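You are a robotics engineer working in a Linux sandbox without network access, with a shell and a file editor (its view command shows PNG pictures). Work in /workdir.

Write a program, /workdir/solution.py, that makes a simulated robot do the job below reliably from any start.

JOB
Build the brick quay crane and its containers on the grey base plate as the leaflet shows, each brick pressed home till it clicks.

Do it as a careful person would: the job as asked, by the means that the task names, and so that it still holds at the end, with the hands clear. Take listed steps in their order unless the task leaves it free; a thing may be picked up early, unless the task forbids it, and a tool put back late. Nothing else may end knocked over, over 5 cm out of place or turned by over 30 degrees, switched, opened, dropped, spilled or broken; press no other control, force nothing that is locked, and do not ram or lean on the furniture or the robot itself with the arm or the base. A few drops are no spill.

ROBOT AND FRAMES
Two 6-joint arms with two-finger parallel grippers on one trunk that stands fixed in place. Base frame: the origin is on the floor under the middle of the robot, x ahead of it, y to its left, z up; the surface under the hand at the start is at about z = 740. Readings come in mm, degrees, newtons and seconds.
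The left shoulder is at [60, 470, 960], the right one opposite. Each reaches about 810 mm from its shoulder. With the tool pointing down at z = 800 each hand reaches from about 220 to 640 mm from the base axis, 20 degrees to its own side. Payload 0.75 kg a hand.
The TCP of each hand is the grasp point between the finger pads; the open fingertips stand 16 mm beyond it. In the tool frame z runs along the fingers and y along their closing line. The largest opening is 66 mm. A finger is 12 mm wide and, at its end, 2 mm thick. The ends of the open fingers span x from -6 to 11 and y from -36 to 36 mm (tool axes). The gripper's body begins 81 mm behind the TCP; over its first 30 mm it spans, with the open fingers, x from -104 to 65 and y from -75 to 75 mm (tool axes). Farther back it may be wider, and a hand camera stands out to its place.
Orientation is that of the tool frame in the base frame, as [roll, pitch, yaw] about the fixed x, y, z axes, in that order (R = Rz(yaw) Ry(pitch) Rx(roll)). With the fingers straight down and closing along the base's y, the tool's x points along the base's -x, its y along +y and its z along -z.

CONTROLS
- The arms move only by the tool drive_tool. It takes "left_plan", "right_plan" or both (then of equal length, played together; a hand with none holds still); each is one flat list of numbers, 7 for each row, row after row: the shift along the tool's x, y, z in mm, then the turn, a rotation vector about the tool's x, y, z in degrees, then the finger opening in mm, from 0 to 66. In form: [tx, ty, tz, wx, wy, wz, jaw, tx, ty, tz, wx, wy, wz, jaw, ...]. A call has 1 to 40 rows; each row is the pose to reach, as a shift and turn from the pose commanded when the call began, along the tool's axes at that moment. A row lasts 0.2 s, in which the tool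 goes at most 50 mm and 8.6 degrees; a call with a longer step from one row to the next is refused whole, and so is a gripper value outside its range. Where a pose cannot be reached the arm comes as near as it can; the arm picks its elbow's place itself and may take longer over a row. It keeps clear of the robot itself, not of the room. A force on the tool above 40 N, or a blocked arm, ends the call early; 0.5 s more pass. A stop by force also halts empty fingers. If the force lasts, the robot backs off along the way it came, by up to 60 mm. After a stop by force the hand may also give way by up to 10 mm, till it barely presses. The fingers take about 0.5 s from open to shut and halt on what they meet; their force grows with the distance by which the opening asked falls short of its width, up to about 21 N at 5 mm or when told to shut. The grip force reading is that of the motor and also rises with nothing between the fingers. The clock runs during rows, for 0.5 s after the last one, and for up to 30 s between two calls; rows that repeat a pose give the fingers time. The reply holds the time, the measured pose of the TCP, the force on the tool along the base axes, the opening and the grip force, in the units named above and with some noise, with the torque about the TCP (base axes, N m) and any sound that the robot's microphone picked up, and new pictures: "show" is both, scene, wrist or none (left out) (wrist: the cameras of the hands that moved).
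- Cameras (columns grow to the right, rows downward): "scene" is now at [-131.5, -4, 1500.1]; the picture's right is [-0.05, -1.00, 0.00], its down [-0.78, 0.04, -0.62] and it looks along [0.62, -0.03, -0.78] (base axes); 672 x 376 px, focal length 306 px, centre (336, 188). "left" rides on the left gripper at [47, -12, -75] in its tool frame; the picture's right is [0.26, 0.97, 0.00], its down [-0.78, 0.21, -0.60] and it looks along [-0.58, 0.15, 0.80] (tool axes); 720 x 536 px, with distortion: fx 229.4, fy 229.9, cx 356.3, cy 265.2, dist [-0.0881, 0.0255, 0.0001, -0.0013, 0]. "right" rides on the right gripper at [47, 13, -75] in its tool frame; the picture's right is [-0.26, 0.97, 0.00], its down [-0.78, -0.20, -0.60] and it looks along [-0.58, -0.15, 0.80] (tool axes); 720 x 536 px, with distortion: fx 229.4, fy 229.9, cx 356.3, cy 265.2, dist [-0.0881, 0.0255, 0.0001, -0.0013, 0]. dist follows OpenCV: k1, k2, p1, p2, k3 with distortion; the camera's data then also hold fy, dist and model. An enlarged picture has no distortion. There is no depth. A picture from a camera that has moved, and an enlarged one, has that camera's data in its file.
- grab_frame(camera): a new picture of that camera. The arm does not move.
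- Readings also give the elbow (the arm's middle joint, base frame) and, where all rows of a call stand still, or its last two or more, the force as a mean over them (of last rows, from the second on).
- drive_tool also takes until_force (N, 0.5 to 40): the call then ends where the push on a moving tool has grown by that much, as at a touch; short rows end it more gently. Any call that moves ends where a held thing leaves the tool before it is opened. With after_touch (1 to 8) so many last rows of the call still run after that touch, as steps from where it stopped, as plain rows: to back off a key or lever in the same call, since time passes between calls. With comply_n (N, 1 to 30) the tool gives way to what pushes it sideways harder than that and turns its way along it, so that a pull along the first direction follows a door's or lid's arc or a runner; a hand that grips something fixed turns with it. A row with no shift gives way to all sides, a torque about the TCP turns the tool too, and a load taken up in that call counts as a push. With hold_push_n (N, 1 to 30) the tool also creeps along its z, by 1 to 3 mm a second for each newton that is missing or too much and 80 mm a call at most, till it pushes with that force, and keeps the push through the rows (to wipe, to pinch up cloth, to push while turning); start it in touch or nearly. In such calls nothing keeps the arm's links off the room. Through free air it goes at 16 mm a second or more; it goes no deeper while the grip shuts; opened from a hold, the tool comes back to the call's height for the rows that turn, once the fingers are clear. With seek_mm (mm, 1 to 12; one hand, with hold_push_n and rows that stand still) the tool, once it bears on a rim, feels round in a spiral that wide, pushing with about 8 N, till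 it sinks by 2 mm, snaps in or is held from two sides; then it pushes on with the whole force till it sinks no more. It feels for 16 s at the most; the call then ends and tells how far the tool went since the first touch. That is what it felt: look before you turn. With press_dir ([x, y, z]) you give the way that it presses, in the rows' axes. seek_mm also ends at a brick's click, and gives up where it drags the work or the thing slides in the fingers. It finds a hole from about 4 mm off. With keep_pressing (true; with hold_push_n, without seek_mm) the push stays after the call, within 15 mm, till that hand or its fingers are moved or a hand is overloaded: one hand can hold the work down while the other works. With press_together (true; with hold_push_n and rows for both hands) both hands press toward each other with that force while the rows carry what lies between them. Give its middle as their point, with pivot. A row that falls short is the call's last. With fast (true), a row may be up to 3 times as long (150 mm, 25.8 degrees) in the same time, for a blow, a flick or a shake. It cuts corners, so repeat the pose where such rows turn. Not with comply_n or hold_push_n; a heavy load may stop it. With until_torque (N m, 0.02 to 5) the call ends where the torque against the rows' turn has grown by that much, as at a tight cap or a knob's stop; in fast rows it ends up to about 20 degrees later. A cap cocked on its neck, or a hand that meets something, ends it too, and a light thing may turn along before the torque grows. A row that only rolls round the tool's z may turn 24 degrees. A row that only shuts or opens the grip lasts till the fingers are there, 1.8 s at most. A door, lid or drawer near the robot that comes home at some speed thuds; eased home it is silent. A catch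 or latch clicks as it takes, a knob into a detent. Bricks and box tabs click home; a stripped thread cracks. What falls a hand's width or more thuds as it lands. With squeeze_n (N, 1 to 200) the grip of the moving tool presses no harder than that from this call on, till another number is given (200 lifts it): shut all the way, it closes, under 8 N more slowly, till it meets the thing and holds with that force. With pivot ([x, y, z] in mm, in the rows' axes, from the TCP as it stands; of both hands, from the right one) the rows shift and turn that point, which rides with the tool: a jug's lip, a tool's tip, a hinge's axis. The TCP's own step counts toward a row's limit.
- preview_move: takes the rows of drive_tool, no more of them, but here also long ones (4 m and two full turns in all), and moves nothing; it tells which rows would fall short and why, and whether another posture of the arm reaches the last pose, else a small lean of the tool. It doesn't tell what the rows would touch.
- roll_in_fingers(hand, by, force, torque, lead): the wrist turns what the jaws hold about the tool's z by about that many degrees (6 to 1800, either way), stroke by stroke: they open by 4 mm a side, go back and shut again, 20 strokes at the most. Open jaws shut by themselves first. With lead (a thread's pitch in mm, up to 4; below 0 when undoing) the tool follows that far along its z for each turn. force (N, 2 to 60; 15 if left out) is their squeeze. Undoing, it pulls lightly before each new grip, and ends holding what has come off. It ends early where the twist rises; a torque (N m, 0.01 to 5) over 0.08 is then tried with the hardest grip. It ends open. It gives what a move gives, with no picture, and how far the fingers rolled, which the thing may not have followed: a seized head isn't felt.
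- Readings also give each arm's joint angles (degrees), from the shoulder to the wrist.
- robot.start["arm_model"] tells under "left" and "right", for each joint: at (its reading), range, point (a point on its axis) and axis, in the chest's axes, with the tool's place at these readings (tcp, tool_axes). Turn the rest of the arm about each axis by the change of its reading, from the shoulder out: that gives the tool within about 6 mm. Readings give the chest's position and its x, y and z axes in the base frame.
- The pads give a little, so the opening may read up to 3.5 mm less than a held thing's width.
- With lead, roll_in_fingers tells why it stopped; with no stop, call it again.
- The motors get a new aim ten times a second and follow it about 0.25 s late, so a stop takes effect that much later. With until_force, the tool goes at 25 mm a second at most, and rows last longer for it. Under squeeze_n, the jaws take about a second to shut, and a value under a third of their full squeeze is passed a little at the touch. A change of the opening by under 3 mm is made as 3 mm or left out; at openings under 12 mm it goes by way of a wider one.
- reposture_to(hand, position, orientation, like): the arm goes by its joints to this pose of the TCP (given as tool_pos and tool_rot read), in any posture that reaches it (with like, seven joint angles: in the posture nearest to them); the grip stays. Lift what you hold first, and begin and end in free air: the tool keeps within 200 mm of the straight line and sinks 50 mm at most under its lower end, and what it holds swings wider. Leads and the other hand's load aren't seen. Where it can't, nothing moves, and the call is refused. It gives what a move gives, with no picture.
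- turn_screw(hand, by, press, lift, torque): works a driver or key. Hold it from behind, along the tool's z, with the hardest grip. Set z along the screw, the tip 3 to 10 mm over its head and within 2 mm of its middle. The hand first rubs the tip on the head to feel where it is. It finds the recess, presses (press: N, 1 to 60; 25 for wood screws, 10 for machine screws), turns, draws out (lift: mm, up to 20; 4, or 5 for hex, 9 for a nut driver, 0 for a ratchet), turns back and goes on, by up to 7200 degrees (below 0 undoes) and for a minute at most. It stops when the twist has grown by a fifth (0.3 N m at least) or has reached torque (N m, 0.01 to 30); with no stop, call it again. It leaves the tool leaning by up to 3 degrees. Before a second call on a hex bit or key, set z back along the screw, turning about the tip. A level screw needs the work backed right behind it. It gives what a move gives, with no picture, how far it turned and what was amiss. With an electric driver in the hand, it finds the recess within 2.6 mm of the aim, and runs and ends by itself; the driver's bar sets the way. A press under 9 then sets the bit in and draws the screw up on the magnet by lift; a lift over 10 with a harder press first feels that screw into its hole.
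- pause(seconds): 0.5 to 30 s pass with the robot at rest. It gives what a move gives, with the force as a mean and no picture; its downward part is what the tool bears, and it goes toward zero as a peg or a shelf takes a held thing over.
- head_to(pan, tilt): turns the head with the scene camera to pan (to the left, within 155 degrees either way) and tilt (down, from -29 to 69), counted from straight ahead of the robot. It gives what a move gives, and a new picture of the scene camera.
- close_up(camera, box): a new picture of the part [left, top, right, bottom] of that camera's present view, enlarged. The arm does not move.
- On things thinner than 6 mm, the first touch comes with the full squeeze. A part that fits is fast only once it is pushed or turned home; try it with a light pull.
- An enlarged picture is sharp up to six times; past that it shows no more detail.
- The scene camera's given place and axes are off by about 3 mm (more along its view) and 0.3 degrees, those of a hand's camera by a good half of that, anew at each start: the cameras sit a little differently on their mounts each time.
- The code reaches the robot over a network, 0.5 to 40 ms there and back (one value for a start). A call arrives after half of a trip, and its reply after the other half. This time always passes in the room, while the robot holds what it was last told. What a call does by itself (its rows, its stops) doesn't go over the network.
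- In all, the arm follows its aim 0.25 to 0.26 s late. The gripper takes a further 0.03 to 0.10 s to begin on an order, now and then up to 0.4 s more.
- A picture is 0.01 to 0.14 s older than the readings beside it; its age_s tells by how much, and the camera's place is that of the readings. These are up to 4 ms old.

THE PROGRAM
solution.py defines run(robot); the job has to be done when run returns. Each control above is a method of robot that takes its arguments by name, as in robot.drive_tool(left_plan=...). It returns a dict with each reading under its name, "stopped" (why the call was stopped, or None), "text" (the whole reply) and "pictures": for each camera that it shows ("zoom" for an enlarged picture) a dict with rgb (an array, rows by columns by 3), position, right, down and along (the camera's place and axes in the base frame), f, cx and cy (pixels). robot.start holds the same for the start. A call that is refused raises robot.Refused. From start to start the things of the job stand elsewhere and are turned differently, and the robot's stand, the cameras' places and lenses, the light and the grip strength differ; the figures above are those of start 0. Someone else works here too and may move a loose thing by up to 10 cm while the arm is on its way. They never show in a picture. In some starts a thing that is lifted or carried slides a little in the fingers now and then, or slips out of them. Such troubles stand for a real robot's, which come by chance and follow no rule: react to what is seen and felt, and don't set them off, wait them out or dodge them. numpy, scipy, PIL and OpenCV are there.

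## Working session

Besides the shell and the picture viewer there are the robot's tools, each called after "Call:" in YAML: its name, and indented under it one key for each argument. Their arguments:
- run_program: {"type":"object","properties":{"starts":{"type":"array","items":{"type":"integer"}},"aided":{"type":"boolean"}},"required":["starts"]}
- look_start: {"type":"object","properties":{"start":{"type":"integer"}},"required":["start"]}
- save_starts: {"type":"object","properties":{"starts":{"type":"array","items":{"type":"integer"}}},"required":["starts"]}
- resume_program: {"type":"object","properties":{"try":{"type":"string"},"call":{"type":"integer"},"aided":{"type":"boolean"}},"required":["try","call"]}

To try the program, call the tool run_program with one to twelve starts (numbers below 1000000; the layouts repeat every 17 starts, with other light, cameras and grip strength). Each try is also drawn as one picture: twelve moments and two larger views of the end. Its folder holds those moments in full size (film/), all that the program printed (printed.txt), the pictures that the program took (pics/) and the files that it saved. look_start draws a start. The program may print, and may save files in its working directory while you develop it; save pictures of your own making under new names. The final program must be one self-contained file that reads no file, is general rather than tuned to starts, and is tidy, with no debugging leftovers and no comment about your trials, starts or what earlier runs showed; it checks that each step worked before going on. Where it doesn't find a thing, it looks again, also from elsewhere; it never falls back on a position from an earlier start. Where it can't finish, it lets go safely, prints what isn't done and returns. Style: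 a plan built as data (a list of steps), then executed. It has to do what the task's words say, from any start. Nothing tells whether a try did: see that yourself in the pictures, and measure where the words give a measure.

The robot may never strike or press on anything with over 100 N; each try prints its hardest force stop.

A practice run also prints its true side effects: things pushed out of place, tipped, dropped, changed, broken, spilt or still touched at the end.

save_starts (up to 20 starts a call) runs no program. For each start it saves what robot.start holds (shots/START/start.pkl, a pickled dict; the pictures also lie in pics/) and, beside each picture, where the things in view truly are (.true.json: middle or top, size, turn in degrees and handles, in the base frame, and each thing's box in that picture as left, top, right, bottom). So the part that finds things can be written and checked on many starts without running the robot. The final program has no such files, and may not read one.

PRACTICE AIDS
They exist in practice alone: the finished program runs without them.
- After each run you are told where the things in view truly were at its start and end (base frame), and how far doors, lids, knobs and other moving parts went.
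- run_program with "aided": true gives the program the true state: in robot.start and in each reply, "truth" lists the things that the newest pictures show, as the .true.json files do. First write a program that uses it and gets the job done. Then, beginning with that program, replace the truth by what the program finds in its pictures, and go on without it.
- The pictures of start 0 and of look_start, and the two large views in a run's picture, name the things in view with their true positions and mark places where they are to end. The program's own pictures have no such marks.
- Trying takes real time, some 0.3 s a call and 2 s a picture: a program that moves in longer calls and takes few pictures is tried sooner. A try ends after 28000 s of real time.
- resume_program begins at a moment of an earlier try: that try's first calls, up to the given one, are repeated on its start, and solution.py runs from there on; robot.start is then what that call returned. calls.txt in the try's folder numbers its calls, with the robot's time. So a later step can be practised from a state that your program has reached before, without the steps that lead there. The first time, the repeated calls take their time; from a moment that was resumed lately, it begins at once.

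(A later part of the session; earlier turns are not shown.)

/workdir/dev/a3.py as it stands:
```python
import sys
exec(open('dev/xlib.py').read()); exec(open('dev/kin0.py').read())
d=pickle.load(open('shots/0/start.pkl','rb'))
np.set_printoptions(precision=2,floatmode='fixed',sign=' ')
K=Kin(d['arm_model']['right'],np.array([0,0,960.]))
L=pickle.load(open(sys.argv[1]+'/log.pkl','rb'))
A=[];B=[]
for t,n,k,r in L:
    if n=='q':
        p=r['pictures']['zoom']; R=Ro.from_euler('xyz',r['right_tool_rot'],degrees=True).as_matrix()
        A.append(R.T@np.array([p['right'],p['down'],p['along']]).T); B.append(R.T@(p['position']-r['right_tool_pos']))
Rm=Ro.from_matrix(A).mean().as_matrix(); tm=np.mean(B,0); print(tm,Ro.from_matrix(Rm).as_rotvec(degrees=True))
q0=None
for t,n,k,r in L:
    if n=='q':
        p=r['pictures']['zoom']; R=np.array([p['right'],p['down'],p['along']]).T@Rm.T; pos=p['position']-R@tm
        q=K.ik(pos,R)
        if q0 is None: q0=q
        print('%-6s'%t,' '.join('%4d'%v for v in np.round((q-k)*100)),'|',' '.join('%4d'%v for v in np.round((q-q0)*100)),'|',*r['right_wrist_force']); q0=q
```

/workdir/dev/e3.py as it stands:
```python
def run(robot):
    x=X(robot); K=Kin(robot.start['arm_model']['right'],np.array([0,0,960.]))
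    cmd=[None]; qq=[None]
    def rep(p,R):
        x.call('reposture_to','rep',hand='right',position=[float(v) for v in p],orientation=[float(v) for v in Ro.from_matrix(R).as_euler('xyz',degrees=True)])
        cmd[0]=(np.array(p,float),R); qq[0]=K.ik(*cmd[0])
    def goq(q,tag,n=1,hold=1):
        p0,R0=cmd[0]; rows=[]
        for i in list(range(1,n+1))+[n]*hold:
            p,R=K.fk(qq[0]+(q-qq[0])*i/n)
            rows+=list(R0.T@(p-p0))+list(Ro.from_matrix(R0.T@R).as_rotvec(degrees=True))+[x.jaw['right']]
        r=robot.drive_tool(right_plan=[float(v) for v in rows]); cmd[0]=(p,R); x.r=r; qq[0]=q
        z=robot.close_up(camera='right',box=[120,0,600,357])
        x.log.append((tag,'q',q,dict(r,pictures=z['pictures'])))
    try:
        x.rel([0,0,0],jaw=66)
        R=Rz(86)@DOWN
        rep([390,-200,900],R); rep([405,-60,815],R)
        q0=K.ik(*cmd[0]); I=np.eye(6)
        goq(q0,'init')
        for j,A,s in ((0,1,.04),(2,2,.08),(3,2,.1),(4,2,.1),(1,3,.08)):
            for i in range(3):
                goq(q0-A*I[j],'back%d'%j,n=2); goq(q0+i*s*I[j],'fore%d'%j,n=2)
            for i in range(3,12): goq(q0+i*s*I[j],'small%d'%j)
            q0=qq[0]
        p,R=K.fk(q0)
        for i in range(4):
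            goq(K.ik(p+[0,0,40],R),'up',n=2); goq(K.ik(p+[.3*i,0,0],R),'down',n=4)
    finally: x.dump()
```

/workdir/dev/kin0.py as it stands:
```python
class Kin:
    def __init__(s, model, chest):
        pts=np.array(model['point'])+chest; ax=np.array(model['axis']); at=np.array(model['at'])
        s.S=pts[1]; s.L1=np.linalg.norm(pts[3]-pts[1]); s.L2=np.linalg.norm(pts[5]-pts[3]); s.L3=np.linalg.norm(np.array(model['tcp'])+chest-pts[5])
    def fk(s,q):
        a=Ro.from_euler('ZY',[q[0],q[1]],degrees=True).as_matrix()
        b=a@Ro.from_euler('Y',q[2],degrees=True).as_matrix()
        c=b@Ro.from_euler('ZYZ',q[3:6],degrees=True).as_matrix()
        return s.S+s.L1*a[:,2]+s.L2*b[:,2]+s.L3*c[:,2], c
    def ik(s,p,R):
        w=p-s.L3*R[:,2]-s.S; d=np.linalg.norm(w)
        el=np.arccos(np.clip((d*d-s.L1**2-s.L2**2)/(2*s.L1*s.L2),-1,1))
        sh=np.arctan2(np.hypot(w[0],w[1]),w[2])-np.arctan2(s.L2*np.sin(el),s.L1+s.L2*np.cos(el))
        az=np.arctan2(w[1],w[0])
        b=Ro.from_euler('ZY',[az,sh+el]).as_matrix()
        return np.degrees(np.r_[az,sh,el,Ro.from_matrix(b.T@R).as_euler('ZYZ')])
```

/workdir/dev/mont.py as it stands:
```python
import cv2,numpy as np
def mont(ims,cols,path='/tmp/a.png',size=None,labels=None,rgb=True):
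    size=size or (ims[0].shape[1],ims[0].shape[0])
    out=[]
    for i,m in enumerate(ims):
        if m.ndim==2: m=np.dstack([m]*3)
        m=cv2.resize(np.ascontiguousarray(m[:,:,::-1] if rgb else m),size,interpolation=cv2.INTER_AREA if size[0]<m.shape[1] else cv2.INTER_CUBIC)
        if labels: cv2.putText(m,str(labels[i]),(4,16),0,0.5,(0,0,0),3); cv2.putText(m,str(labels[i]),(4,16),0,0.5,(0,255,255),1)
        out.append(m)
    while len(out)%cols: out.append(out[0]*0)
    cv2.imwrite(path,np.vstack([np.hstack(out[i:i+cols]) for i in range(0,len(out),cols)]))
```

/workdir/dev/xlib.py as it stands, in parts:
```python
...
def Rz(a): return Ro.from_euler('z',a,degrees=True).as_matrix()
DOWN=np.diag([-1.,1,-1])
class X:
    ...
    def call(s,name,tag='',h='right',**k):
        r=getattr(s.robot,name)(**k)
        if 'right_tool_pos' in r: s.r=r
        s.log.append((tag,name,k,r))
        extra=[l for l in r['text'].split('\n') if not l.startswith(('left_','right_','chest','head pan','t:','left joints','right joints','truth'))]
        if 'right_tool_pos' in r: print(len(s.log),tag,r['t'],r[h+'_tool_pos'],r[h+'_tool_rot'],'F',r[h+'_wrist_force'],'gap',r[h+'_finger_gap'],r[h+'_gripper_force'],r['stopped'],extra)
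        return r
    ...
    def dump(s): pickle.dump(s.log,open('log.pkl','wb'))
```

Call:
run_program:
  starts: [0,2]

```text
start 0: the program ran to its end; ended at 98 s after 171 calls; force stops 0; side effects: none; picture: runs/007_start0/film.png
truly, at the start (base frame, mm): grey base plate middle [414.0, -85.0, 745.0], turned 83.0 degrees; red two-by-four brick middle [579.0, -135.0, 752.0], turned -77.0 degrees; blue two-by-four brick middle [482.0, -277.0, 752.0], turned 54.0 degrees; black round brick middle [531.0, -177.0, 752.0], turned 23.0 degrees; black two-by-two brick middle [655.0, 137.0, 752.0], turned -104.0 degrees; black two-by-two brick middle [471.0, -374.0, 752.0], turned 148.0 degrees; green two-by-four brick middle [392.0, 388.0, 752.0], turned 113.0 degrees; white two-by-three brick middle [362.0, 62.0, 752.0], turned 87.0 degrees; yellow two-by-two brick middle [498.0, 221.0, 752.0], turned -7.0 degrees; yellow two-by-two brick middle [316.0, -56.0, 752.0], turned -11.0 degrees; yellow two-by-two brick middle [570.0, -225.0, 752.0], turned -77.0 degrees; yellow two-by-two brick middle [366.0, -236.0, 752.0], turned 3.0 degrees; yellow two-by-ten building plate middle [374.0, 222.0, 745.0], turned -21.0 degrees; blue two-by-two brick middle [302.0, -243.0, 752.0], turned 19.0 degrees; red two-by-two brick middle [405.0, 141.0, 752.0], turned -156.0 degrees; clear blue two-by-two brick middle [561.0, -309.0, 752.0], turned -47.0 degrees
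truly, at the end (base frame, mm): grey base plate middle [414.0, -85.0, 745.0], turned 83.0 degrees; red two-by-four brick middle [579.0, -135.0, 752.0], turned -77.0 degrees; blue two-by-four brick middle [482.0, -277.0, 752.0], turned 54.0 degrees; black round brick middle [531.0, -177.0, 752.0], turned 23.0 degrees; black two-by-two brick middle [655.0, 137.0, 752.0], turned -104.0 degrees; black two-by-two brick middle [471.0, -374.0, 752.0], turned 148.0 degrees; green two-by-four brick middle [392.0, 388.0, 752.0], turned 113.0 degrees; white two-by-three brick middle [362.0, 62.0, 752.0], turned 87.0 degrees; yellow two-by-two brick middle [498.0, 221.0, 752.0], turned -7.0 degrees; yellow two-by-two brick middle [316.0, -56.0, 752.0], turned -11.0 degrees; yellow two-by-two brick middle [570.0, -225.0, 752.0], turned -77.0 degrees; yellow two-by-two brick middle [366.0, -236.0, 752.0], turned 3.0 degrees; yellow two-by-ten building plate middle [374.0, 222.0, 745.0], turned -21.0 degrees; blue two-by-two brick middle [302.0, -243.0, 752.0], turned 19.0 degrees; red two-by-two brick middle [405.0, 141.0, 752.0], turned -156.0 degrees; clear blue two-by-two brick middle [561.0, -309.0, 752.0], turned -47.0 degrees
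1 rel 0.8 [348.6, -49.3, 1004.5] [-179.1, -0.7, -179.8] F [-8.0, -10.0, -4.3] gap 66.0 0.1 None []
2 rep 2.8 [387.3, -201.5, 887.4] [178.8, -1.1, -94.1] F [9.8, 8.6, -1.6] gap 66.0 0.1 None []
3 rep 4.2 [400.7, -63.8, 807.9] [179.5, -0.8, -93.7] F [-10.4, -11.6, 2.2] gap 66.0 0.0 None []

start 2: the program ran to its end; ended at 93 s after 171 calls; force stops 0; side effects: none; picture: runs/007_start2/film.png
truly, at the start (base frame, mm): grey base plate middle [418.0, -75.0, 745.0], turned 86.0 degrees; red two-by-four brick middle [531.0, -79.0, 752.0], turned 104.0 degrees; blue two-by-four brick middle [530.0, -309.0, 752.0], turned -93.0 degrees; black round brick middle [343.0, 62.0, 752.0], turned 38.0 degrees; black two-by-two brick middle [306.0, -8.0, 752.0], turned -138.0 degrees; black two-by-two brick middle [328.0, -186.0, 752.0], turned -174.0 degrees; green two-by-four brick middle [362.0, 368.0, 752.0], turned 14.0 degrees; white two-by-three brick middle [576.0, 95.0, 752.0], turned -155.0 degrees; yellow two-by-two brick middle [384.0, -211.0, 752.0], turned 151.0 degrees; yellow two-by-two brick middle [551.0, -190.0, 752.0], turned 169.0 degrees; yellow two-by-two brick middle [442.0, -285.0, 752.0], turned -33.0 degrees; yellow two-by-two brick middle [393.0, -378.0, 752.0], turned 51.0 degrees; yellow two-by-ten building plate middle [495.0, 184.0, 745.0], turned -94.0 degrees; blue two-by-two brick middle [585.0, -280.0, 752.0], turned 138.0 degrees; red two-by-two brick middle [403.0, 275.0, 752.0], turned -30.0 degrees; clear blue two-by-two brick middle [473.0, -407.0, 752.0], turned 106.0 degrees
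truly, at the end (base frame, mm): grey base plate middle [418.0, -75.0, 745.0], turned 86.0 degrees; red two-by-four brick middle [531.0, -79.0, 752.0], turned 104.0 degrees; blue two-by-four brick middle [530.0, -309.0, 752.0], turned -93.0 degrees; black round brick middle [343.0, 62.0, 752.0], turned 38.0 degrees; black two-by-two brick middle [306.0, -8.0, 752.0], turned -138.0 degrees; black two-by-two brick middle [328.0, -186.0, 752.0], turned -174.0 degrees; green two-by-four brick middle [362.0, 368.0, 752.0], turned 14.0 degrees; white two-by-three brick middle [576.0, 95.0, 752.0], turned -155.0 degrees; yellow two-by-two brick middle [384.0, -211.0, 752.0], turned 151.0 degrees; yellow two-by-two brick middle [551.0, -190.0, 752.0], turned 169.0 degrees; yellow two-by-two brick middle [442.0, -285.0, 752.0], turned -33.0 degrees; yellow two-by-two brick middle [393.0, -378.0, 752.0], turned 51.0 degrees; yellow two-by-ten building plate middle [495.0, 184.0, 745.0], turned -94.0 degrees; red two-by-two brick middle [403.0, 275.0, 752.0], turned -30.0 degrees; clear blue two-by-two brick middle [473.0, -407.0, 752.0], turned 106.0 degrees; blue two-by-two sloped brick middle [430.0, 173.0, 752.0], turned -59.0 degrees
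1 rel 0.8 [333.6, -112.5, 1028.3] [-179.3, -0.7, -179.7] F [-1.3, -1.4, -0.4] gap 66.0 0.0 None []
2 rep 2.7 [388.5, -200.0, 898.1] [179.8, -0.5, -94.0] F [1.2, 0.4, 4.3] gap 66.0 0.0 None []
3 rep 4.0 [400.9, -63.7, 807.7] [179.5, -1.0, -93.6] F [-10.1, -12.7, 1.2] gap 66.0 0.0 None []
```

```bash
cd /workdir; d=$(ls -d runs/* | tail -2 | head -1); echo $d; python3 dev/a3.py $d
```

```text
runs/007_start0
[ 46.60  11.64 -76.19] [-25.64 -33.38 100.82]
init     10   31   94   -4  -28  -12 |    0    0    0    0    0    0 | -7.7 -10.7 2.6
back0     1   34   92    6  -31  -23 | -109    3   -2    9   -3  -10 | -9.4 -11.4 1.0
fore0    -2   63   50   -2  -16   11 |   97   29  -43   -8   15   34 | 3.0 3.0 2.2
back0     1   61   43    5   24  -14 |  -97   -2   -7    7   40  -25 | -10.5 -12.6 2.1
fore0    -6   62   38    0   -6    5 |   97    1   -5   -5  -30   19 | -0.4 -0.3 3.0
back0   -10   59   45    8   -9  -13 | -107   -3    7    8   -3  -18 | 1.1 1.5 2.1
fore0    -5   64   42    7    8    2 |  112    4   -3   -1   17   14 | -7.6 -8.0 1.9
small0   -9   63   43    7   19    2 |    0   -1    1    0   11    1 | -9.1 -10.4 1.0
small0  -13   63   43    7   19    2 |    0    0    0    0    0    0 | -9.3 -11.5 1.2
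small0  -15   63   34    7   27    2 |    2    0   -9    0    7    0 | -10.6 -12.3 1.1
small0   -7   63   35    8   27   12 |   12   -1    1    2    0    9 | -7.1 -9.4 2.6
small0  -10   64   32    8   28   12 |    1    1   -3    0    1    1 | -6.9 -8.6 2.4
small0  -14   68   39   -2  -17   -1 |    0    3    7  -10  -45  -13 | 3.6 4.1 2.7
small0  -11   67   40   -2  -17   -2 |    8   -1    1    0   -1    0 | -1.2 0.4 1.0
small0  -15   67   40   -2  -17   -2 |    0    0    0    0    0    0 | 0.0 0.0 1.8
small0  -12   66   42    1  -18   -2 |    7   -1    1    3    0    0 | 0.0 -0.9 2.6
back2    -8   63   99    0    6   -1 |    4   -3 -143   -1   24    1 | -5.5 -7.6 0.6
fore2    -6   67   54   -2  -12    5 |    2    4  155   -2  -18    6 | -1.4 -1.8 1.7
back2    -9   67  101    9   -9    2 |   -3    0 -154   12    3   -3 | -4.4 -4.2 0.8
fore2     1   65    3   -8   -9   19 |   10   -2  110  -17   -1   17 | 2.6 2.7 2.4
back2     0   63   77  -11    7   19 |   -1   -2 -134   -3   16    0 | -9.6 -10.3 1.6
fore2     1   64   15  -13    0   23 |    1    1  154   -1   -7    4 | 2.5 2.6 1.4
small2    1   65    7  -12   -1   23 |    0    1    0    0   -1    0 | 1.9 1.4 1.8
small2    1   65   -1  -12   -1   23 |    0    0    0    0    0    0 | 1.1 2.2 2.3
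small2    3   67   43  -13   -6   23 |    3    2   52   -1   -5    1 | 4.5 5.8 3.0
small2    4   65   44  -13  -16   23 |    0   -2    9    0  -10    0 | 4.6 5.6 1.8
small2    2   64   91   -7  -41   21 |   -2   -1   55    6  -25   -2 | -1.2 -0.8 -0.1
small2    1   64   84   -5  -29   21 |    0    0    1    2   12   -1 | -0.6 -1.6 1.4
small2    1   64   76   -5  -29   21 |    0    0    0    0    0    0 | -0.7 -1.2 1.1
small2    1   64   68   -5  -29   21 |    0    0    0    0    0    0 | -1.4 -1.3 0.8
small2    1   62   63    2  -36    9 |    0   -1    3    7   -7  -12 | -1.9 -1.1 0.5
back3     1   63   60   35   -7   -5 |    0    1   -3 -168   29  -14 | -2.6 -2.1 2.0
fore3    -1   65   29  -14   24   -9 |   -2    1  -32  151   31   -4 | -1.7 -1.9 2.5
back3    -2   65   31   25   -4   -8 |    0    0    2 -160  -28    1 | 2.6 3.0 3.2
fore3    -1   63   41  -20  -15  -21 |    1   -1   10  165  -11  -12 | -0.5 0.8 0.7
back3    -4   71   35   20  -13  -22 |   -3    7   -6 -170    3   -1 | 4.3 4.1 0.5
fore3    -4   66   74   -2  -27  -16 |    0   -5   39  198  -14    6 | -2.3 -3.0 0.2
small3   -4   65   76  -11  -28  -14 |    1   -1    2    1   -1    1 | 0.2 0.0 0.5
small3   -4   65   76  -21  -28  -14 |    0    0    0    0    0    0 | -0.7 -0.5 -0.4
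small3   -4   64   78  -31  -25   -8 |    0    0    1    0    3    6 | -5.0 -7.0 0.3
small3   -1   67   73  -41  -23    0 |    3    2   -4    0    2    8 | -0.6 -0.7 0.2
small3   -1   67   73  -51  -23    0 |    0    0    0    0    0    0 | 0.8 -0.7 -0.5
small3   -1   67   73  -61  -23    0 |    0    0    0    0    0    0 | -1.6 -0.9 0.4
small3   -2   66   77    4  -27   -4 |   -1   -1    4   76   -4   -4 | -0.6 -0.1 0.5
small3   -2   66   77   -6  -27   -4 |    0    0    0    0    0    0 | -1.7 -0.7 0.6
small3   -2   64   79  -13  -28   -4 |    0   -1    2    2   -1    1 | 2.7 4.0 0.2
back4     0   67   72    0   48  -15 |    2    3   -7   13 -124  -12 | -7.7 -9.0 1.8
fore4    -2   69   67    4  -53  -16 |   -2    1   -5    4   99    0 | 5.1 5.7 0.3
back4    -2   65   69    2   20  -19 |    0   -4    2   -2 -127   -3 | -3.2 -4.2 2.1
fore4    -1   66   71    4  -26  -17 |    1    1    2    2  164    2 | -1.8 -2.3 0.1
back4     2   68   64    3   29  -15 |    3    2   -7   -1 -155    2 | -3.2 -5.0 1.4
fore4    -1   67   63    3  -40  -16 |   -2    0   -1    0  152   -2 | -2.9 -2.6 1.5
small4   -1   69   74    3  -48  -17 |    0    1   10    0    2    0 | 5.4 5.5 1.6
small4   -1   69   74    3  -58  -17 |    0    0    0    0    0    0 | 5.0 5.3 0.4
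small4   -1   69   74    3  -68  -17 |    0    0    0    0    0    0 | 4.6 5.6 0.0
small4   -2   67   80    3  -56  -16 |   -1   -2    7    0   22    1 | 2.0 2.7 -0.1
small4   -2   67   80    3  -66  -16 |    0    0    0    0    0    0 | 1.7 2.4 -0.8
small4    0   65   91    3  -53  -16 |    2   -1   11    0   23    0 | 1.6 0.2 -0.3
small4    0   65   91    3  -63  -16 |    0    0    0    0    0    0 | 0.9 0.4 -1.0
small4    1   68  120    2  -69  -15 |    1    3   28   -1    4    2 | 6.3 7.1 -1.1
small4    0   63  129    7  -51  -16 |   -1   -5    9    4   28   -1 | -6.8 -7.6 -0.9
back1     1  219   90    4  -18  -14 |    1 -144  -39   -2   33    1 | 2.1 1.0 -7.3
fore1     0   16   93   12  -23  -19 |    0   96    3    8   -5   -4 | -3.1 -3.6 3.5
back1     0  201   85   -3  -19  -11 |    0 -114   -8  -15    4    7 | 5.2 6.1 -6.5
fore1    -2   48   68   -1   -3  -16 |   -2  155  -18    2   16   -4 | -7.8 -10.1 2.6
back1    -1  194   52    6  -14  -14 |    1 -162  -16    7  -11    2 | 12.5 14.9 -3.9
fore1    -1   29   63    5  -27  -15 |    0  151   11   -2  -13   -1 | -3.5 -3.4 3.3
small1   -1   25   62    4  -27  -14 |    0    4   -1    0    0    0 | -3.9 -3.7 3.9
small1    1   20   83   12  -48  -15 |    2    3   22    8  -20   -1 | -5.1 -3.4 2.3
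small1    1   23   88   17  -38  -18 |    0   11    5    5   10   -2 | -6.5 -8.3 1.7
small1    1   15   88   17  -37  -18 |    0    0    0    0    0    0 | -1.6 -3.6 4.0
small1    1   25   90   18  -36  -16 |    1   19    1    1    1    1 | -5.9 -6.4 3.4
small1    1   17   90   18  -36  -16 |    0    0    0    0    0    0 | -5.3 -7.5 1.2
small1    1   10   90   18  -38  -16 |    0    1    0    0   -1    0 | -2.2 -2.3 2.8
small1    1    4   91   18  -37  -17 |   -1    2    1    0    0   -1 | -1.4 -1.0 3.5
small1    1   -2   89   18  -41  -17 |    0    2   -2    0   -3    0 | -1.7 0.1 3.5
up        2  185  142   18  -53  -27 |    1 -141 -138   -3  506    1 | 0.9 1.5 -6.1
down      0   30   39   14    1  -19 |   -1  173   88   -1 -465   -2 | 2.4 2.4 4.0
up       -1  203  113   16  -42  -29 |   -1 -155 -118   -1  476    0 | 0.1 1.6 -7.3
down      2   14   51   15    1  -16 |    0  143  121    2 -472    1 | 0.9 2.3 4.0
up        1  183  145   17  -53  -27 |    2 -163  -89    0  461    2 | 0.5 0.7 -7.8
down      5    0   67   15    4  -13 |   -1  153   98    1 -455   -1 | 0.8 2.4 4.4
up       -2  190  116   18  -29  -25 |   -2 -146 -126    0  479    3 | 2.7 2.6 -7.8
down      4   22   23   15   31  -11 |   -2  172   74    0 -448   -4 | -0.1 -0.6 3.9
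```

```bash
cd /workdir; cat > dev/a3b.py <<'EOF'
import sys
exec(open('dev/xlib.py').read()); exec(open('dev/kin0.py').read())
d=pickle.load(open('shots/0/start.pkl','rb'))
np.set_printoptions(precision=2,floatmode='fixed',sign=' ')
K=Kin(d['arm_model']['right'],np.array([0,0,960.]))
from PIL import Image, ImageDraw
im=np.full((1400,1800,3),255,np.uint8)
for ri,run in enumerate(sys.argv[1:]):
    L=pickle.load(open(run+'/log.pkl','rb'))
    Rm=Ro.from_rotvec([-25.64,-33.38,100.82],degrees=True).as_matrix(); tm=np.array([46.6,11.64,-76.19])
    lag=[];F=[];M=[];Q=[];T=[]
    for t,n,k,r in L:
        if n=='q':
            p=r['pictures']['zoom']; R=np.array([p['right'],p['down'],p['along']]).T@Rm.T; pos=p['position']-R@tm
            q=K.ik(pos,R); lag.append(q-k); A=Rz(q[0]).T; F.append(A@r['right_wrist_force']); M.append(A@r['right_wrist_torque']); Q.append(k);T.append(t)
    lag=np.array(lag);Y=np.c_[F,M]; X=np.c_[lag,np.ones(len(lag))]
    c=np.linalg.lstsq(X,Y,rcond=None)[0]; print(c.T); print('std',Y.std(0),'res',(Y-X@c).std(0))
    S=[lag[:,j] for j in range(6)]+[Y[:,0]/20,Y[:,1]/5,Y[:,2]/10,Y[:,4]*2]
    for j,s in enumerate(S):
        y0=90+j*135; x0=ri*900+10
        cv2.line(im,(x0,y0),(x0+860,y0),(200,200,200))
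        pts=np.c_[x0+np.arange(len(s))*10,y0-s*(200 if j==0 else 40 if j==1 else 70)].astype(np.int32)
        cv2.polylines(im,[pts],False,(200,0,0))
        for p in pts: cv2.circle(im,tuple(int(v) for v in p),2,(0,0,200),-1)
    for i,t in enumerate(T):
        if t.startswith('small') and T[i-1]!=t: cv2.line(im,(x0+i*10,0),(x0+i*10,1400),(0,200,0)); cv2.line(im,(x0+i*10+80,0),(x0+i*10+80,1400),(0,200,200)); cv2.putText(im,t,(x0+i*10,12),0,.5,(0,0,0))
cv2.imwrite('/tmp/a.png',im)
EOF
python3 dev/a3b.py runs/007_start0 runs/007_start2
```

```text
[[ 31.33   7.46 -17.16   0.26 -19.22  -3.38   1.43]
 [ -0.63  -0.19   0.13   0.39  -0.15   0.37   0.05]
 [  0.58  -5.01  -2.19   1.17   1.16   0.95   5.96]
 [ -0.48   0.01  -0.03   0.33   0.00  -0.08   0.00]
 [  0.79  -0.12  -0.06   0.17   0.29   0.00   0.15]
 [  0.23  -0.01   0.02  -0.20   0.02  -0.02   0.00]]
std [ 6.80  0.58  2.65  0.09  0.23  0.04] res [ 4.62  0.57  0.68  0.07  0.20  0.03]
[[ 14.54   7.15 -11.34  -0.60 -21.35  20.11  -0.14]
 [  1.06   0.18   0.11   0.73  -0.18   1.07  -0.22]
 [  2.06  -5.02  -2.13  -0.43   0.51   1.22   5.85]
 [ -0.16   0.05  -0.04   0.29   0.01   0.08  -0.03]
 [  0.51  -0.08  -0.07  -0.13   0.04   0.49   0.20]
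 [  0.06  -0.02  -0.02  -0.13  -0.01  -0.02   0.04]]
std [ 7.67  0.52  2.64  0.07  0.26  0.03] res [ 5.22  0.47  0.57  0.05  0.24  0.03]
```

View /tmp/a.png

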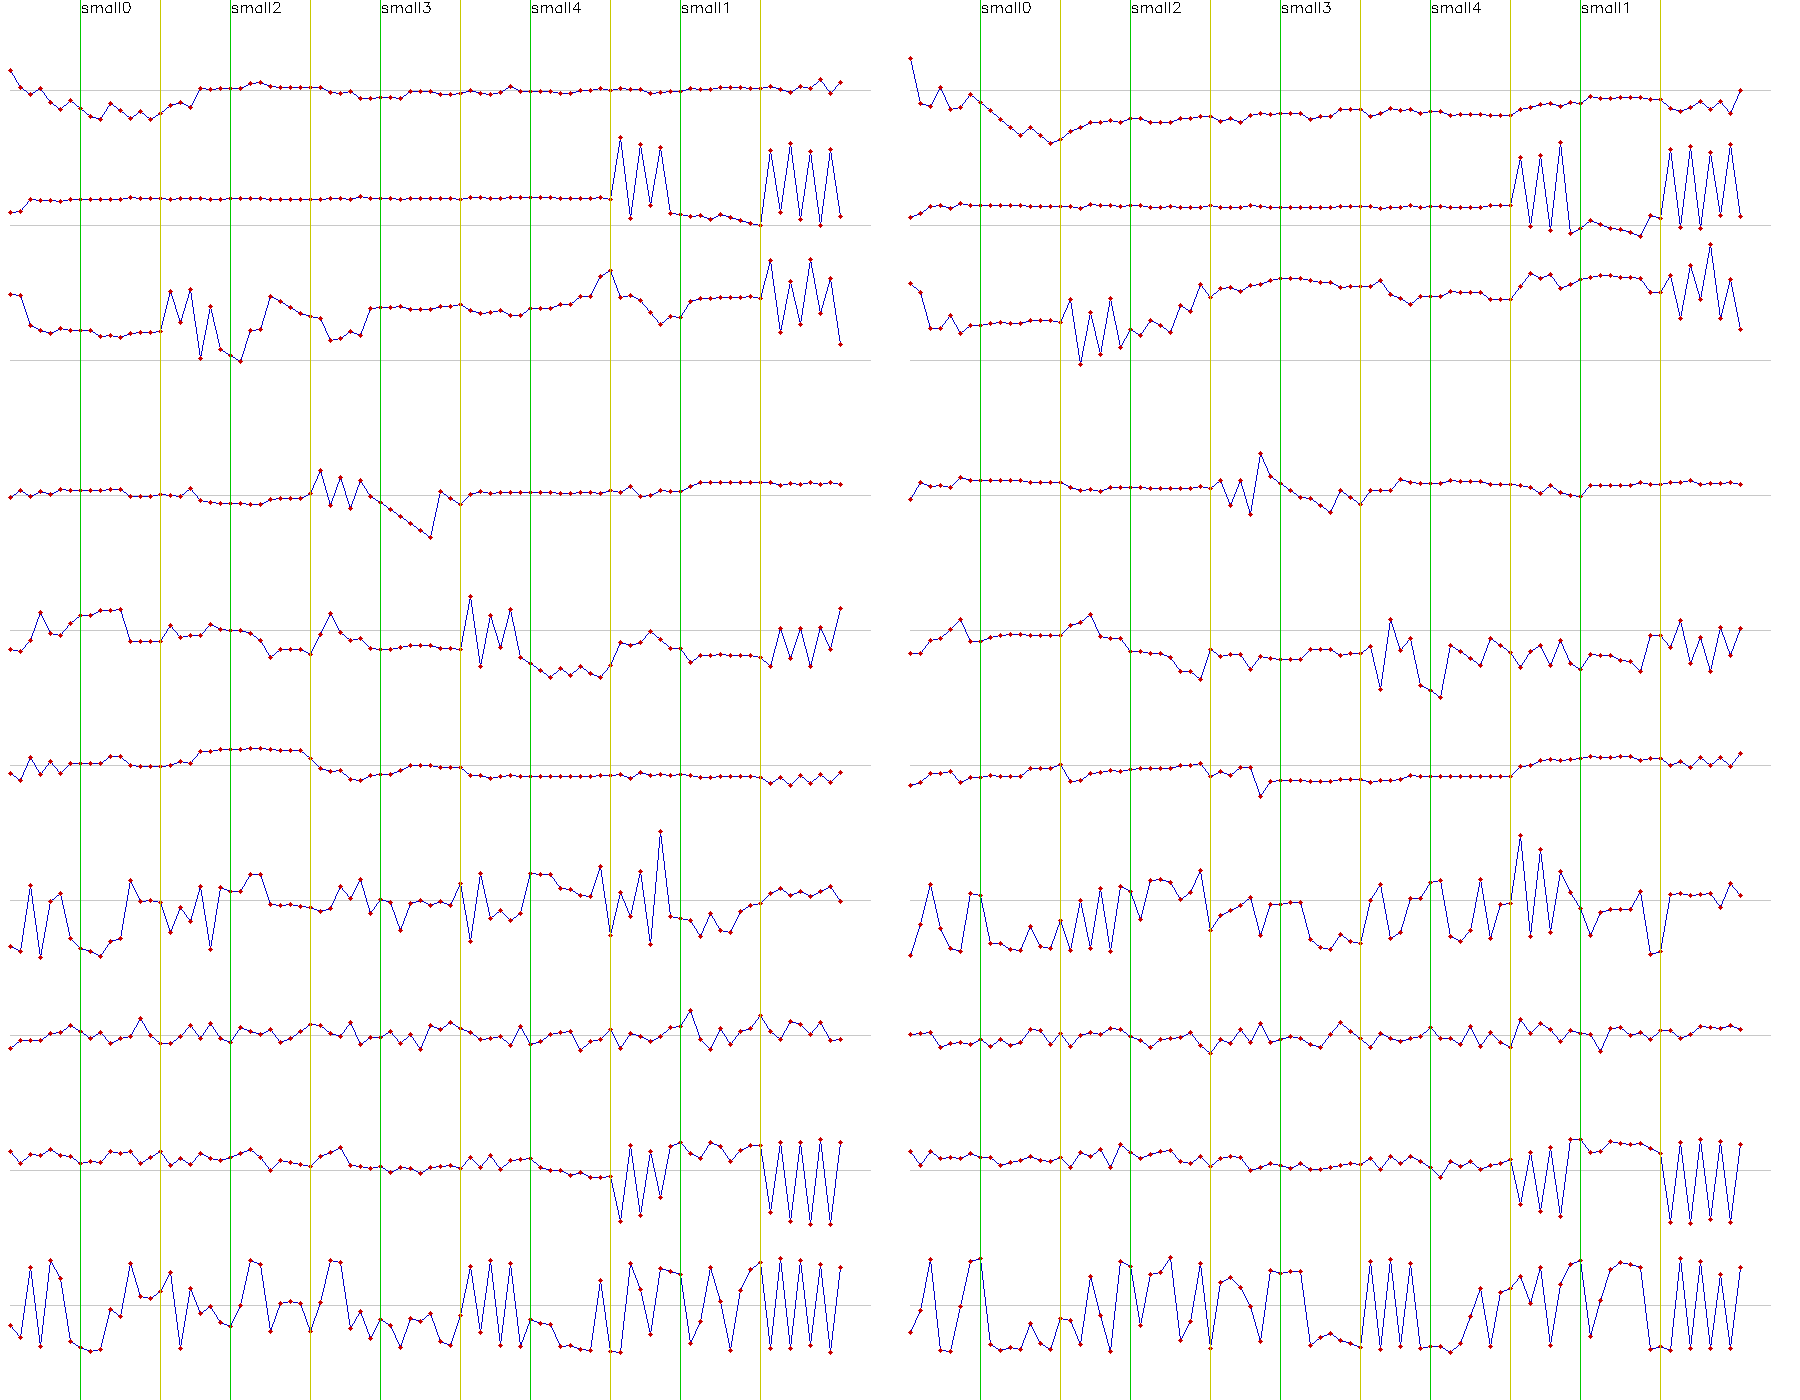

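```bash
cd /workdir; cat > dev/e4.py <<'EOF'
def run(robot):
    x=X(robot); K=Kin(robot.start['arm_model']['right'],np.array([0,0,960.]))
    cmd=[None]
    def rep(p,R):
        x.call('reposture_to','rep',hand='right',position=[float(v) for v in p],orientation=[float(v) for v in Ro.from_matrix(R).as_euler('xyz',degrees=True)])
        cmd[0]=(np.array(p,float),R)
    def go(d,tag,n=1,hold=1):
        p0,R0=cmd[0]; rows=[]
        for i in list(range(1,n+1))+[n]*hold:
            rows+=list(R0.T@d*i/n)+[0,0,0,66]
        r=robot.drive_tool(right_plan=[float(v) for v in rows]); cmd[0]=(p0+d,R0); x.r=r
        z=robot.close_up(camera='right',box=[120,0,600,357]); z['pictures']['zoom']['rgb']=None
        x.log.append((tag,'q',K.ik(*cmd[0]),dict(r,pictures=z['pictures'])))
    try:
        R=Rz(90)@DOWN
        rep([390,-200,900],R); rep([405,-130,815],R)
        for i in range(6): go(np.zeros(3),'zero')
        for i in range(12): go(np.array([.01,0,0]),'x.01')
        for i in range(45): go(np.array([.1,0,0]),'x.1')
        for i in range(16): go(np.array([(-1)**i*1.,0,0]),'x+-1')
    finally: x.dump()
EOF
cat dev/xlib.py dev/kin0.py dev/e4.py > solution.py; sed -i "s/,'|',\*r\['right_wrist_force'\])/,'|',*r['right_wrist_force'],'|',*r['right_wrist_torque'])/" dev/a3.py
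```

```text
(no output)
```

Call:
run_program:
  starts: [0]
  aided: true

```text
start 0: the program ran to its end; ended at 83 s after 160 calls; force stops 0; side effects: none; picture: runs/008_start0/film.png
truly, at the start (base frame, mm): grey base plate middle [414.0, -85.0, 745.0], turned 83.0 degrees; red two-by-four brick middle [579.0, -135.0, 752.0], turned -77.0 degrees; blue two-by-four brick middle [482.0, -277.0, 752.0], turned 54.0 degrees; black round brick middle [531.0, -177.0, 752.0], turned 23.0 degrees; black two-by-two brick middle [655.0, 137.0, 752.0], turned -104.0 degrees; black two-by-two brick middle [471.0, -374.0, 752.0], turned 148.0 degrees; green two-by-four brick middle [392.0, 388.0, 752.0], turned 113.0 degrees; white two-by-three brick middle [362.0, 62.0, 752.0], turned 87.0 degrees; yellow two-by-two brick middle [498.0, 221.0, 752.0], turned -7.0 degrees; yellow two-by-two brick middle [316.0, -56.0, 752.0], turned -11.0 degrees; yellow two-by-two brick middle [570.0, -225.0, 752.0], turned -77.0 degrees; yellow two-by-two brick middle [366.0, -236.0, 752.0], turned 3.0 degrees; yellow two-by-ten building plate middle [374.0, 222.0, 745.0], turned -21.0 degrees; blue two-by-two brick middle [302.0, -243.0, 752.0], turned 19.0 degrees; red two-by-two brick middle [405.0, 141.0, 752.0], turned -156.0 degrees; clear blue two-by-two brick middle [561.0, -309.0, 752.0], turned -47.0 degrees
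truly, at the end (base frame, mm): grey base plate middle [414.0, -85.0, 745.0], turned 83.0 degrees; red two-by-four brick middle [579.0, -135.0, 752.0], turned -77.0 degrees; blue two-by-four brick middle [482.0, -277.0, 752.0], turned 54.0 degrees; black round brick middle [531.0, -177.0, 752.0], turned 23.0 degrees; black two-by-two brick middle [655.0, 137.0, 752.0], turned -104.0 degrees; black two-by-two brick middle [471.0, -374.0, 752.0], turned 148.0 degrees; green two-by-four brick middle [392.0, 388.0, 752.0], turned 113.0 degrees; white two-by-three brick middle [362.0, 62.0, 752.0], turned 87.0 degrees; yellow two-by-two brick middle [498.0, 221.0, 752.0], turned -7.0 degrees; yellow two-by-two brick middle [316.0, -56.0, 752.0], turned -11.0 degrees; yellow two-by-two brick middle [570.0, -225.0, 752.0], turned -77.0 degrees; yellow two-by-two brick middle [366.0, -236.0, 752.0], turned 3.0 degrees; yellow two-by-ten building plate middle [374.0, 222.0, 745.0], turned -21.0 degrees; blue two-by-two brick middle [302.0, -243.0, 752.0], turned 19.0 degrees; red two-by-two brick middle [405.0, 141.0, 752.0], turned -156.0 degrees; clear blue two-by-two brick middle [561.0, -309.0, 752.0], turned -47.0 degrees
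1 rep 2.1 [387.1, -200.5, 886.9] [178.4, -1.2, -90.0] F [11.2, 9.8, -2.6] gap 66.0 0.1 None []
2 rep 3.2 [400.2, -134.8, 809.2] [179.0, -0.9, -89.8] F [-7.6, -7.6, 3.0] gap 66.0 0.1 None []
```

```bash
cd /workdir; d=$(ls -d runs/* | tail -1); echo $d; python3 dev/a3.py $d | tr -s ' '
```

```text
runs/008_start0
[ 46.62 11.65 -76.10] [-25.65 -33.39 100.81]
zero 0 36 70 6 29 -21 | 0 0 0 0 0 0 | -8.3 -7.7 3.8 | -0.18 0.23 -0.01
zero 0 36 70 6 29 -21 | 0 0 0 0 0 0 | -8.2 -8.0 1.9 | -0.18 0.22 -0.01
zero 0 36 70 6 29 -21 | 0 0 0 0 0 0 | -8.1 -8.1 2.2 | -0.21 0.27 -0.01
zero 0 36 70 6 29 -21 | 0 0 0 0 0 0 | -8.0 -8.6 3.2 | -0.19 0.24 -0.04
zero 0 36 70 6 29 -21 | 0 0 0 0 0 0 | -7.9 -7.5 3.8 | -0.23 0.24 -0.01
zero 0 36 70 6 29 -21 | 0 0 0 0 0 0 | -6.9 -7.9 2.7 | -0.14 0.26 0.01
x.01 1 36 71 6 29 -21 | 0 0 0 0 0 0 | -8.2 -7.7 3.1 | -0.19 0.27 -0.01
x.01 1 36 71 6 29 -21 | 0 0 0 0 0 0 | -8.8 -7.8 2.9 | -0.18 0.24 -0.01
x.01 1 36 71 6 29 -21 | 0 0 0 0 0 0 | -8.3 -7.6 2.8 | -0.17 0.27 0.01
x.01 1 35 71 6 29 -21 | 0 0 0 0 0 0 | -7.7 -7.6 2.4 | -0.19 0.29 -0.02
x.01 1 35 71 6 29 -21 | 0 0 0 0 0 0 | -8.2 -7.9 2.2 | -0.17 0.23 0.01
x.01 1 35 72 6 28 -21 | 0 0 0 0 0 0 | -8.2 -8.1 2.6 | -0.21 0.27 -0.02
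x.01 1 35 72 6 28 -21 | 0 0 0 0 0 0 | -7.7 -7.3 2.7 | -0.2 0.29 -0.03
x.01 1 35 72 6 28 -21 | 0 0 0 0 0 0 | -8.4 -7.5 1.7 | -0.17 0.25 0.02
x.01 1 35 73 6 28 -20 | 0 0 0 0 0 0 | -8.0 -7.8 3.3 | -0.19 0.21 -0.03
x.01 1 34 73 6 28 -20 | 0 0 0 0 0 0 | -7.4 -8.7 2.4 | -0.2 0.23 -0.02
x.01 1 34 73 6 28 -20 | 0 0 0 0 0 0 | -7.7 -8.3 2.8 | -0.15 0.22 0.01
x.01 1 34 73 6 28 -20 | 0 0 0 0 0 0 | -7.7 -7.8 2.9 | -0.2 0.22 -0.01
x.1 2 33 75 6 27 -19 | 0 0 0 0 0 0 | -8.6 -7.0 3.1 | -0.13 0.22 0.01
x.1 3 34 75 6 18 -19 | 0 2 -3 0 -8 0 | -6.1 -6.7 2.8 | -0.18 0.25 -0.03
x.1 4 33 77 6 17 -18 | 0 0 0 0 0 0 | -5.7 -6.1 3.2 | -0.18 0.24 0.02
x.1 5 32 79 6 16 -17 | 0 0 0 0 0 0 | -6.3 -6.9 3.0 | -0.2 0.25 -0.02
x.1 6 30 82 6 15 -16 | 0 0 0 0 0 0 | -5.0 -6.1 3.3 | -0.2 0.25 0.0
x.1 9 42 65 5 13 -12 | 3 13 -19 -1 -1 3 | -9.6 -9.2 3.0 | 0.0 0.07 -0.01
x.1 10 41 67 5 12 -11 | 0 0 0 0 0 0 | -8.0 -7.7 2.8 | 0.01 0.08 -0.02
x.1 11 40 69 5 11 -11 | 0 0 0 0 0 0 | -8.2 -8.1 2.4 | -0.01 0.11 -0.01
x.1 12 38 72 5 10 -10 | 0 0 0 0 0 0 | -8.3 -9.2 1.5 | -0.02 0.1 -0.03
x.1 13 37 69 5 7 -9 | 0 0 -5 0 -1 0 | -8.4 -8.0 1.4 | 0.09 -0.04 0.0
x.1 13 36 71 5 6 -8 | 0 0 0 0 0 0 | -8.5 -8.6 1.5 | 0.09 -0.01 -0.05
x.1 14 35 73 5 5 -7 | 0 0 0 0 0 0 | -8.6 -8.1 2.1 | 0.11 -0.05 -0.01
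x.1 15 33 75 5 4 -6 | 0 0 0 0 0 0 | -9.5 -7.6 1.8 | 0.11 -0.06 -0.01
x.1 16 32 78 5 3 -5 | 0 0 0 0 0 0 | -9.2 -8.8 2.1 | 0.09 -0.05 -0.06
x.1 9 52 50 4 1 -7 | -8 21 -30 -1 -1 -3 | -8.7 -8.9 2.1 | 0.22 -0.11 -0.02
x.1 10 51 52 4 0 -6 | 0 0 0 0 0 0 | -5.5 -5.6 1.5 | 0.15 -0.08 -0.04
x.1 11 50 54 4 -1 -6 | 0 0 0 0 0 0 | -5.8 -5.5 1.5 | 0.16 -0.12 -0.02
x.1 0 50 49 6 4 -5 | -11 1 -7 2 6 0 | -6.3 -5.5 0.7 | 0.13 -0.09 -0.06
x.1 1 49 51 6 3 -4 | 0 0 0 0 0 0 | -5.5 -6.3 1.1 | 0.2 -0.06 -0.04
x.1 2 47 54 6 2 -3 | 0 0 0 0 0 0 | -6.8 -5.9 1.1 | 0.19 -0.09 -0.03
x.1 3 46 56 6 1 -2 | 0 0 0 0 0 0 | -5.9 -6.2 2.3 | 0.16 -0.1 -0.01
x.1 4 46 49 6 4 -1 | 1 1 -9 0 4 1 | -9.4 -8.9 2.1 | 0.24 -0.17 -0.03
x.1 5 45 51 6 3 0 | 0 0 0 0 0 0 | -8.6 -8.3 1.7 | 0.24 -0.2 -0.04
x.1 6 44 53 6 2 1 | 0 0 0 0 0 0 | -9.0 -9.2 1.9 | 0.25 -0.16 0.0
x.1 7 42 56 6 1 2 | 0 0 0 0 0 0 | -9.7 -8.7 1.0 | 0.25 -0.2 -0.03
x.1 8 41 58 6 -1 3 | 0 0 0 0 0 0 | -9.8 -8.3 1.6 | 0.2 -0.2 0.0
x.1 8 40 60 6 -2 3 | 0 0 0 0 0 0 | -7.0 -6.8 1.0 | 0.27 -0.18 -0.06
x.1 9 39 63 6 -3 4 | 0 0 0 0 0 0 | -7.0 -7.7 0.8 | 0.24 -0.19 -0.04
x.1 10 37 65 6 -4 5 | 0 0 0 0 0 0 | -7.0 -7.4 1.0 | 0.24 -0.16 -0.01
x.1 11 36 67 6 -5 6 | 0 0 0 0 0 0 | -6.7 -7.0 1.3 | 0.1 -0.02 -0.02
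x.1 12 35 69 6 -6 7 | 0 0 0 0 0 0 | -7.3 -6.3 1.8 | 0.08 0.0 -0.06
x.1 8 35 63 4 -1 6 | -5 1 -9 -2 6 -2 | -9.3 -8.9 1.5 | 0.25 -0.2 -0.03
x.1 9 34 65 4 -2 6 | 0 0 0 0 0 0 | -8.0 -7.7 1.8 | 0.15 -0.09 -0.06
x.1 9 33 67 4 -3 7 | 0 0 0 0 0 0 | -8.1 -7.5 2.5 | 0.17 -0.07 -0.04
x.1 10 31 69 4 -4 8 | 0 0 0 0 0 0 | -7.7 -7.5 2.3 | 0.15 -0.05 -0.07
x.1 11 30 72 4 -5 9 | 0 0 0 0 0 0 | -7.8 -7.5 2.3 | 0.19 -0.1 -0.04
x.1 12 29 74 4 -6 10 | 0 0 0 0 0 0 | -8.0 -7.4 2.0 | 0.12 -0.09 -0.04
x.1 13 28 76 4 -7 10 | 0 0 0 0 0 0 | -7.4 -6.5 2.1 | 0.12 -0.07 -0.06
x.1 14 27 79 4 -8 11 | 0 0 0 0 0 0 | -7.7 -8.9 1.9 | 0.15 -0.11 -0.02
x.1 14 25 81 4 -9 12 | 0 0 0 0 0 0 | -7.7 -8.1 2.1 | 0.16 -0.09 -0.03
x.1 15 24 83 4 -10 13 | 0 0 0 0 0 0 | -7.5 -8.1 1.9 | 0.16 -0.09 -0.04
x.1 16 23 85 4 -11 14 | 0 0 0 0 0 0 | -7.2 -6.8 1.6 | 0.13 -0.05 -0.05
x.1 17 22 88 4 -12 15 | 0 0 0 0 0 0 | -7.7 -7.3 1.8 | 0.18 -0.11 -0.06
x.1 14 32 78 4 -13 13 | -3 11 -12 0 1 -3 | -9.8 -8.8 2.0 | 0.26 -0.19 -0.05
x.1 15 30 80 4 -14 14 | 0 0 0 0 0 0 | -8.8 -8.1 1.2 | 0.26 -0.17 -0.05
x+-1 23 45 57 5 -2 21 | 0 27 -47 1 23 -1 | -9.8 -8.3 1.8 | 0.24 -0.17 -0.02
x+-1 14 59 31 5 11 12 | -1 1 -3 0 1 -1 | -6.7 -5.7 2.7 | 0.1 0.01 -0.07
x+-1 20 46 47 5 7 19 | -2 -1 -7 -1 7 -2 | -9.5 -9.9 1.6 | 0.24 -0.21 -0.07
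x+-1 12 58 24 5 17 10 | 0 0 0 0 0 0 | -3.0 -3.7 2.5 | 0.0 0.07 -0.03
x+-1 14 54 45 6 5 14 | -5 8 -2 1 -2 -4 | -9.3 -8.6 1.2 | 0.24 -0.15 0.0
x+-1 7 67 20 6 16 7 | 1 1 -2 0 1 1 | -2.2 -2.9 1.6 | 0.07 -0.03 -0.02
x+-1 14 54 45 6 5 14 | -1 -1 2 0 -1 -1 | -6.1 -6.1 1.7 | 0.17 -0.12 -0.06
x+-1 7 67 20 6 16 7 | 1 1 -2 0 1 1 | -2.6 -2.3 2.2 | 0.08 0.01 -0.02
x+-1 14 54 45 6 5 14 | -1 -1 2 0 -1 -1 | -7.6 -6.1 1.1 | 0.21 -0.15 -0.05
x+-1 7 67 20 6 16 7 | 1 1 -2 0 1 1 | -2.4 -2.7 2.4 | -0.07 0.15 0.01
x+-1 14 54 45 6 5 14 | -1 -1 2 0 -1 -1 | -5.8 -6.2 1.3 | 0.2 -0.11 -0.06
x+-1 6 68 19 6 15 6 | 0 2 -3 0 0 0 | 0.8 1.0 2.6 | -0.17 0.25 -0.05
x+-1 12 55 44 7 4 11 | -3 -1 2 1 -1 -3 | -1.8 -1.5 1.4 | 0.12 -0.01 -0.06
x+-1 4 67 21 7 15 3 | 0 0 0 0 0 0 | -2.1 -3.4 2.7 | -0.05 0.12 -0.04
x+-1 12 54 44 7 4 11 | 0 0 0 0 0 0 | -6.4 -5.8 2.7 | 0.08 0.02 -0.07
x+-1 4 67 21 7 15 3 | 0 0 0 0 0 0 | -2.5 -2.5 3.3 | -0.07 0.09 -0.03
```

```bash
cd /workdir
cat > dev/fing.py <<'EOF'
import pickle,cv2,numpy as np,sys
sys.path.insert(0,'dev'); from mont import mont
from scipy.spatial.transform import Rotation as Ro
from scipy.optimize import minimize
L=pickle.load(open('runs/006_start0/log.pkl','rb'))
D=[(int(t[3:]),r['pictures']['right']) for t,n,k,r in L if t.startswith('jaw')]
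L=pickle.load(open('runs/005_start0/log.pkl','rb'))
D+=[(30.6,r['pictures']['right']) for t,n,k,r in L if t in('held',)]+[(66,r['pictures']['right']) for t,n,k,r in L if t in('hi',)]
Rm=Ro.from_rotvec([-25.64,-33.38,100.82],degrees=True).as_matrix(); tm=np.array([46.62,11.65,-76.15])
p=D[0][1]; K=np.array([[p['f'],0,p['cx']],[0,p['fy'],p['cy']],[0,0,1]])
ims=[cv2.undistort(p['rgb'],K,p['dist']) for g,p in D]
dark=[((m.max(2)<100)&(m[:,:,2].astype(int)-m[:,:,0]<16)&(m[:,:,2].astype(int)-m[:,:,0]>-8)) for m in ims]
def mask(x,g):
    m=np.zeros((536,720),np.uint8); S=x[:-1].reshape(-1,4)
    for sg in (1,-1):
        for a,b in zip(S[:-1],S[1:]):
            P=np.array([[xx,sg*(g/2+yy)+x[-1],s[0]] for s in (a,b) for xx in s[1:3] for yy in (0,s[3])])
            c=(P-tm)@Rm; c[:,2]=np.maximum(c[:,2],2); uv=(c/c[:,2:])@K.T
            cv2.fillConvexPoly(m,cv2.convexHull((uv[:,:2]*16).astype(np.int32)),255,cv2.LINE_AA,4)
    return m/255
x=np.array([16,-2,10,2, -30,-8,14,20, -42,-10,16,32, -72,-14,20,36, 0.])
def cost(x): return sum(np.abs(mask(x,g)-d)[170:].sum() for (g,p),d in zip(D,dark))
c=cost(x)
for st in (2,1,.5,.25):
    for it in range(6):
        imp=False
        for i in range(1,len(x)):
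            for s in (st,-st):
                y=x.copy(); y[i]+=s; cy=cost(y)
                if cy<c: x,c,imp=y,cy,True
        if not imp: break
print(x,c)
out=[]
for (g,p),m in zip(D,ims):
    m=np.clip(m*1.5,0,255).astype(np.uint8); cs,_=cv2.findContours((mask(x,g)>.5).astype(np.uint8),0,1); cv2.drawContours(m,cs,-1,(255,0,0)); out.append(m)
mont([out[i] for i in (0,2,4)],3,size=(660,491))
EOF
python3 dev/fing.py
```

```text
[ 16.    -2.5    8.25   0.   -31.5   -6.25  16.    28.5  -51.5  -10.
  29.5   25.5  -82.25   1.25  19.5   21.75   1.  ] 133664.7882352941
```

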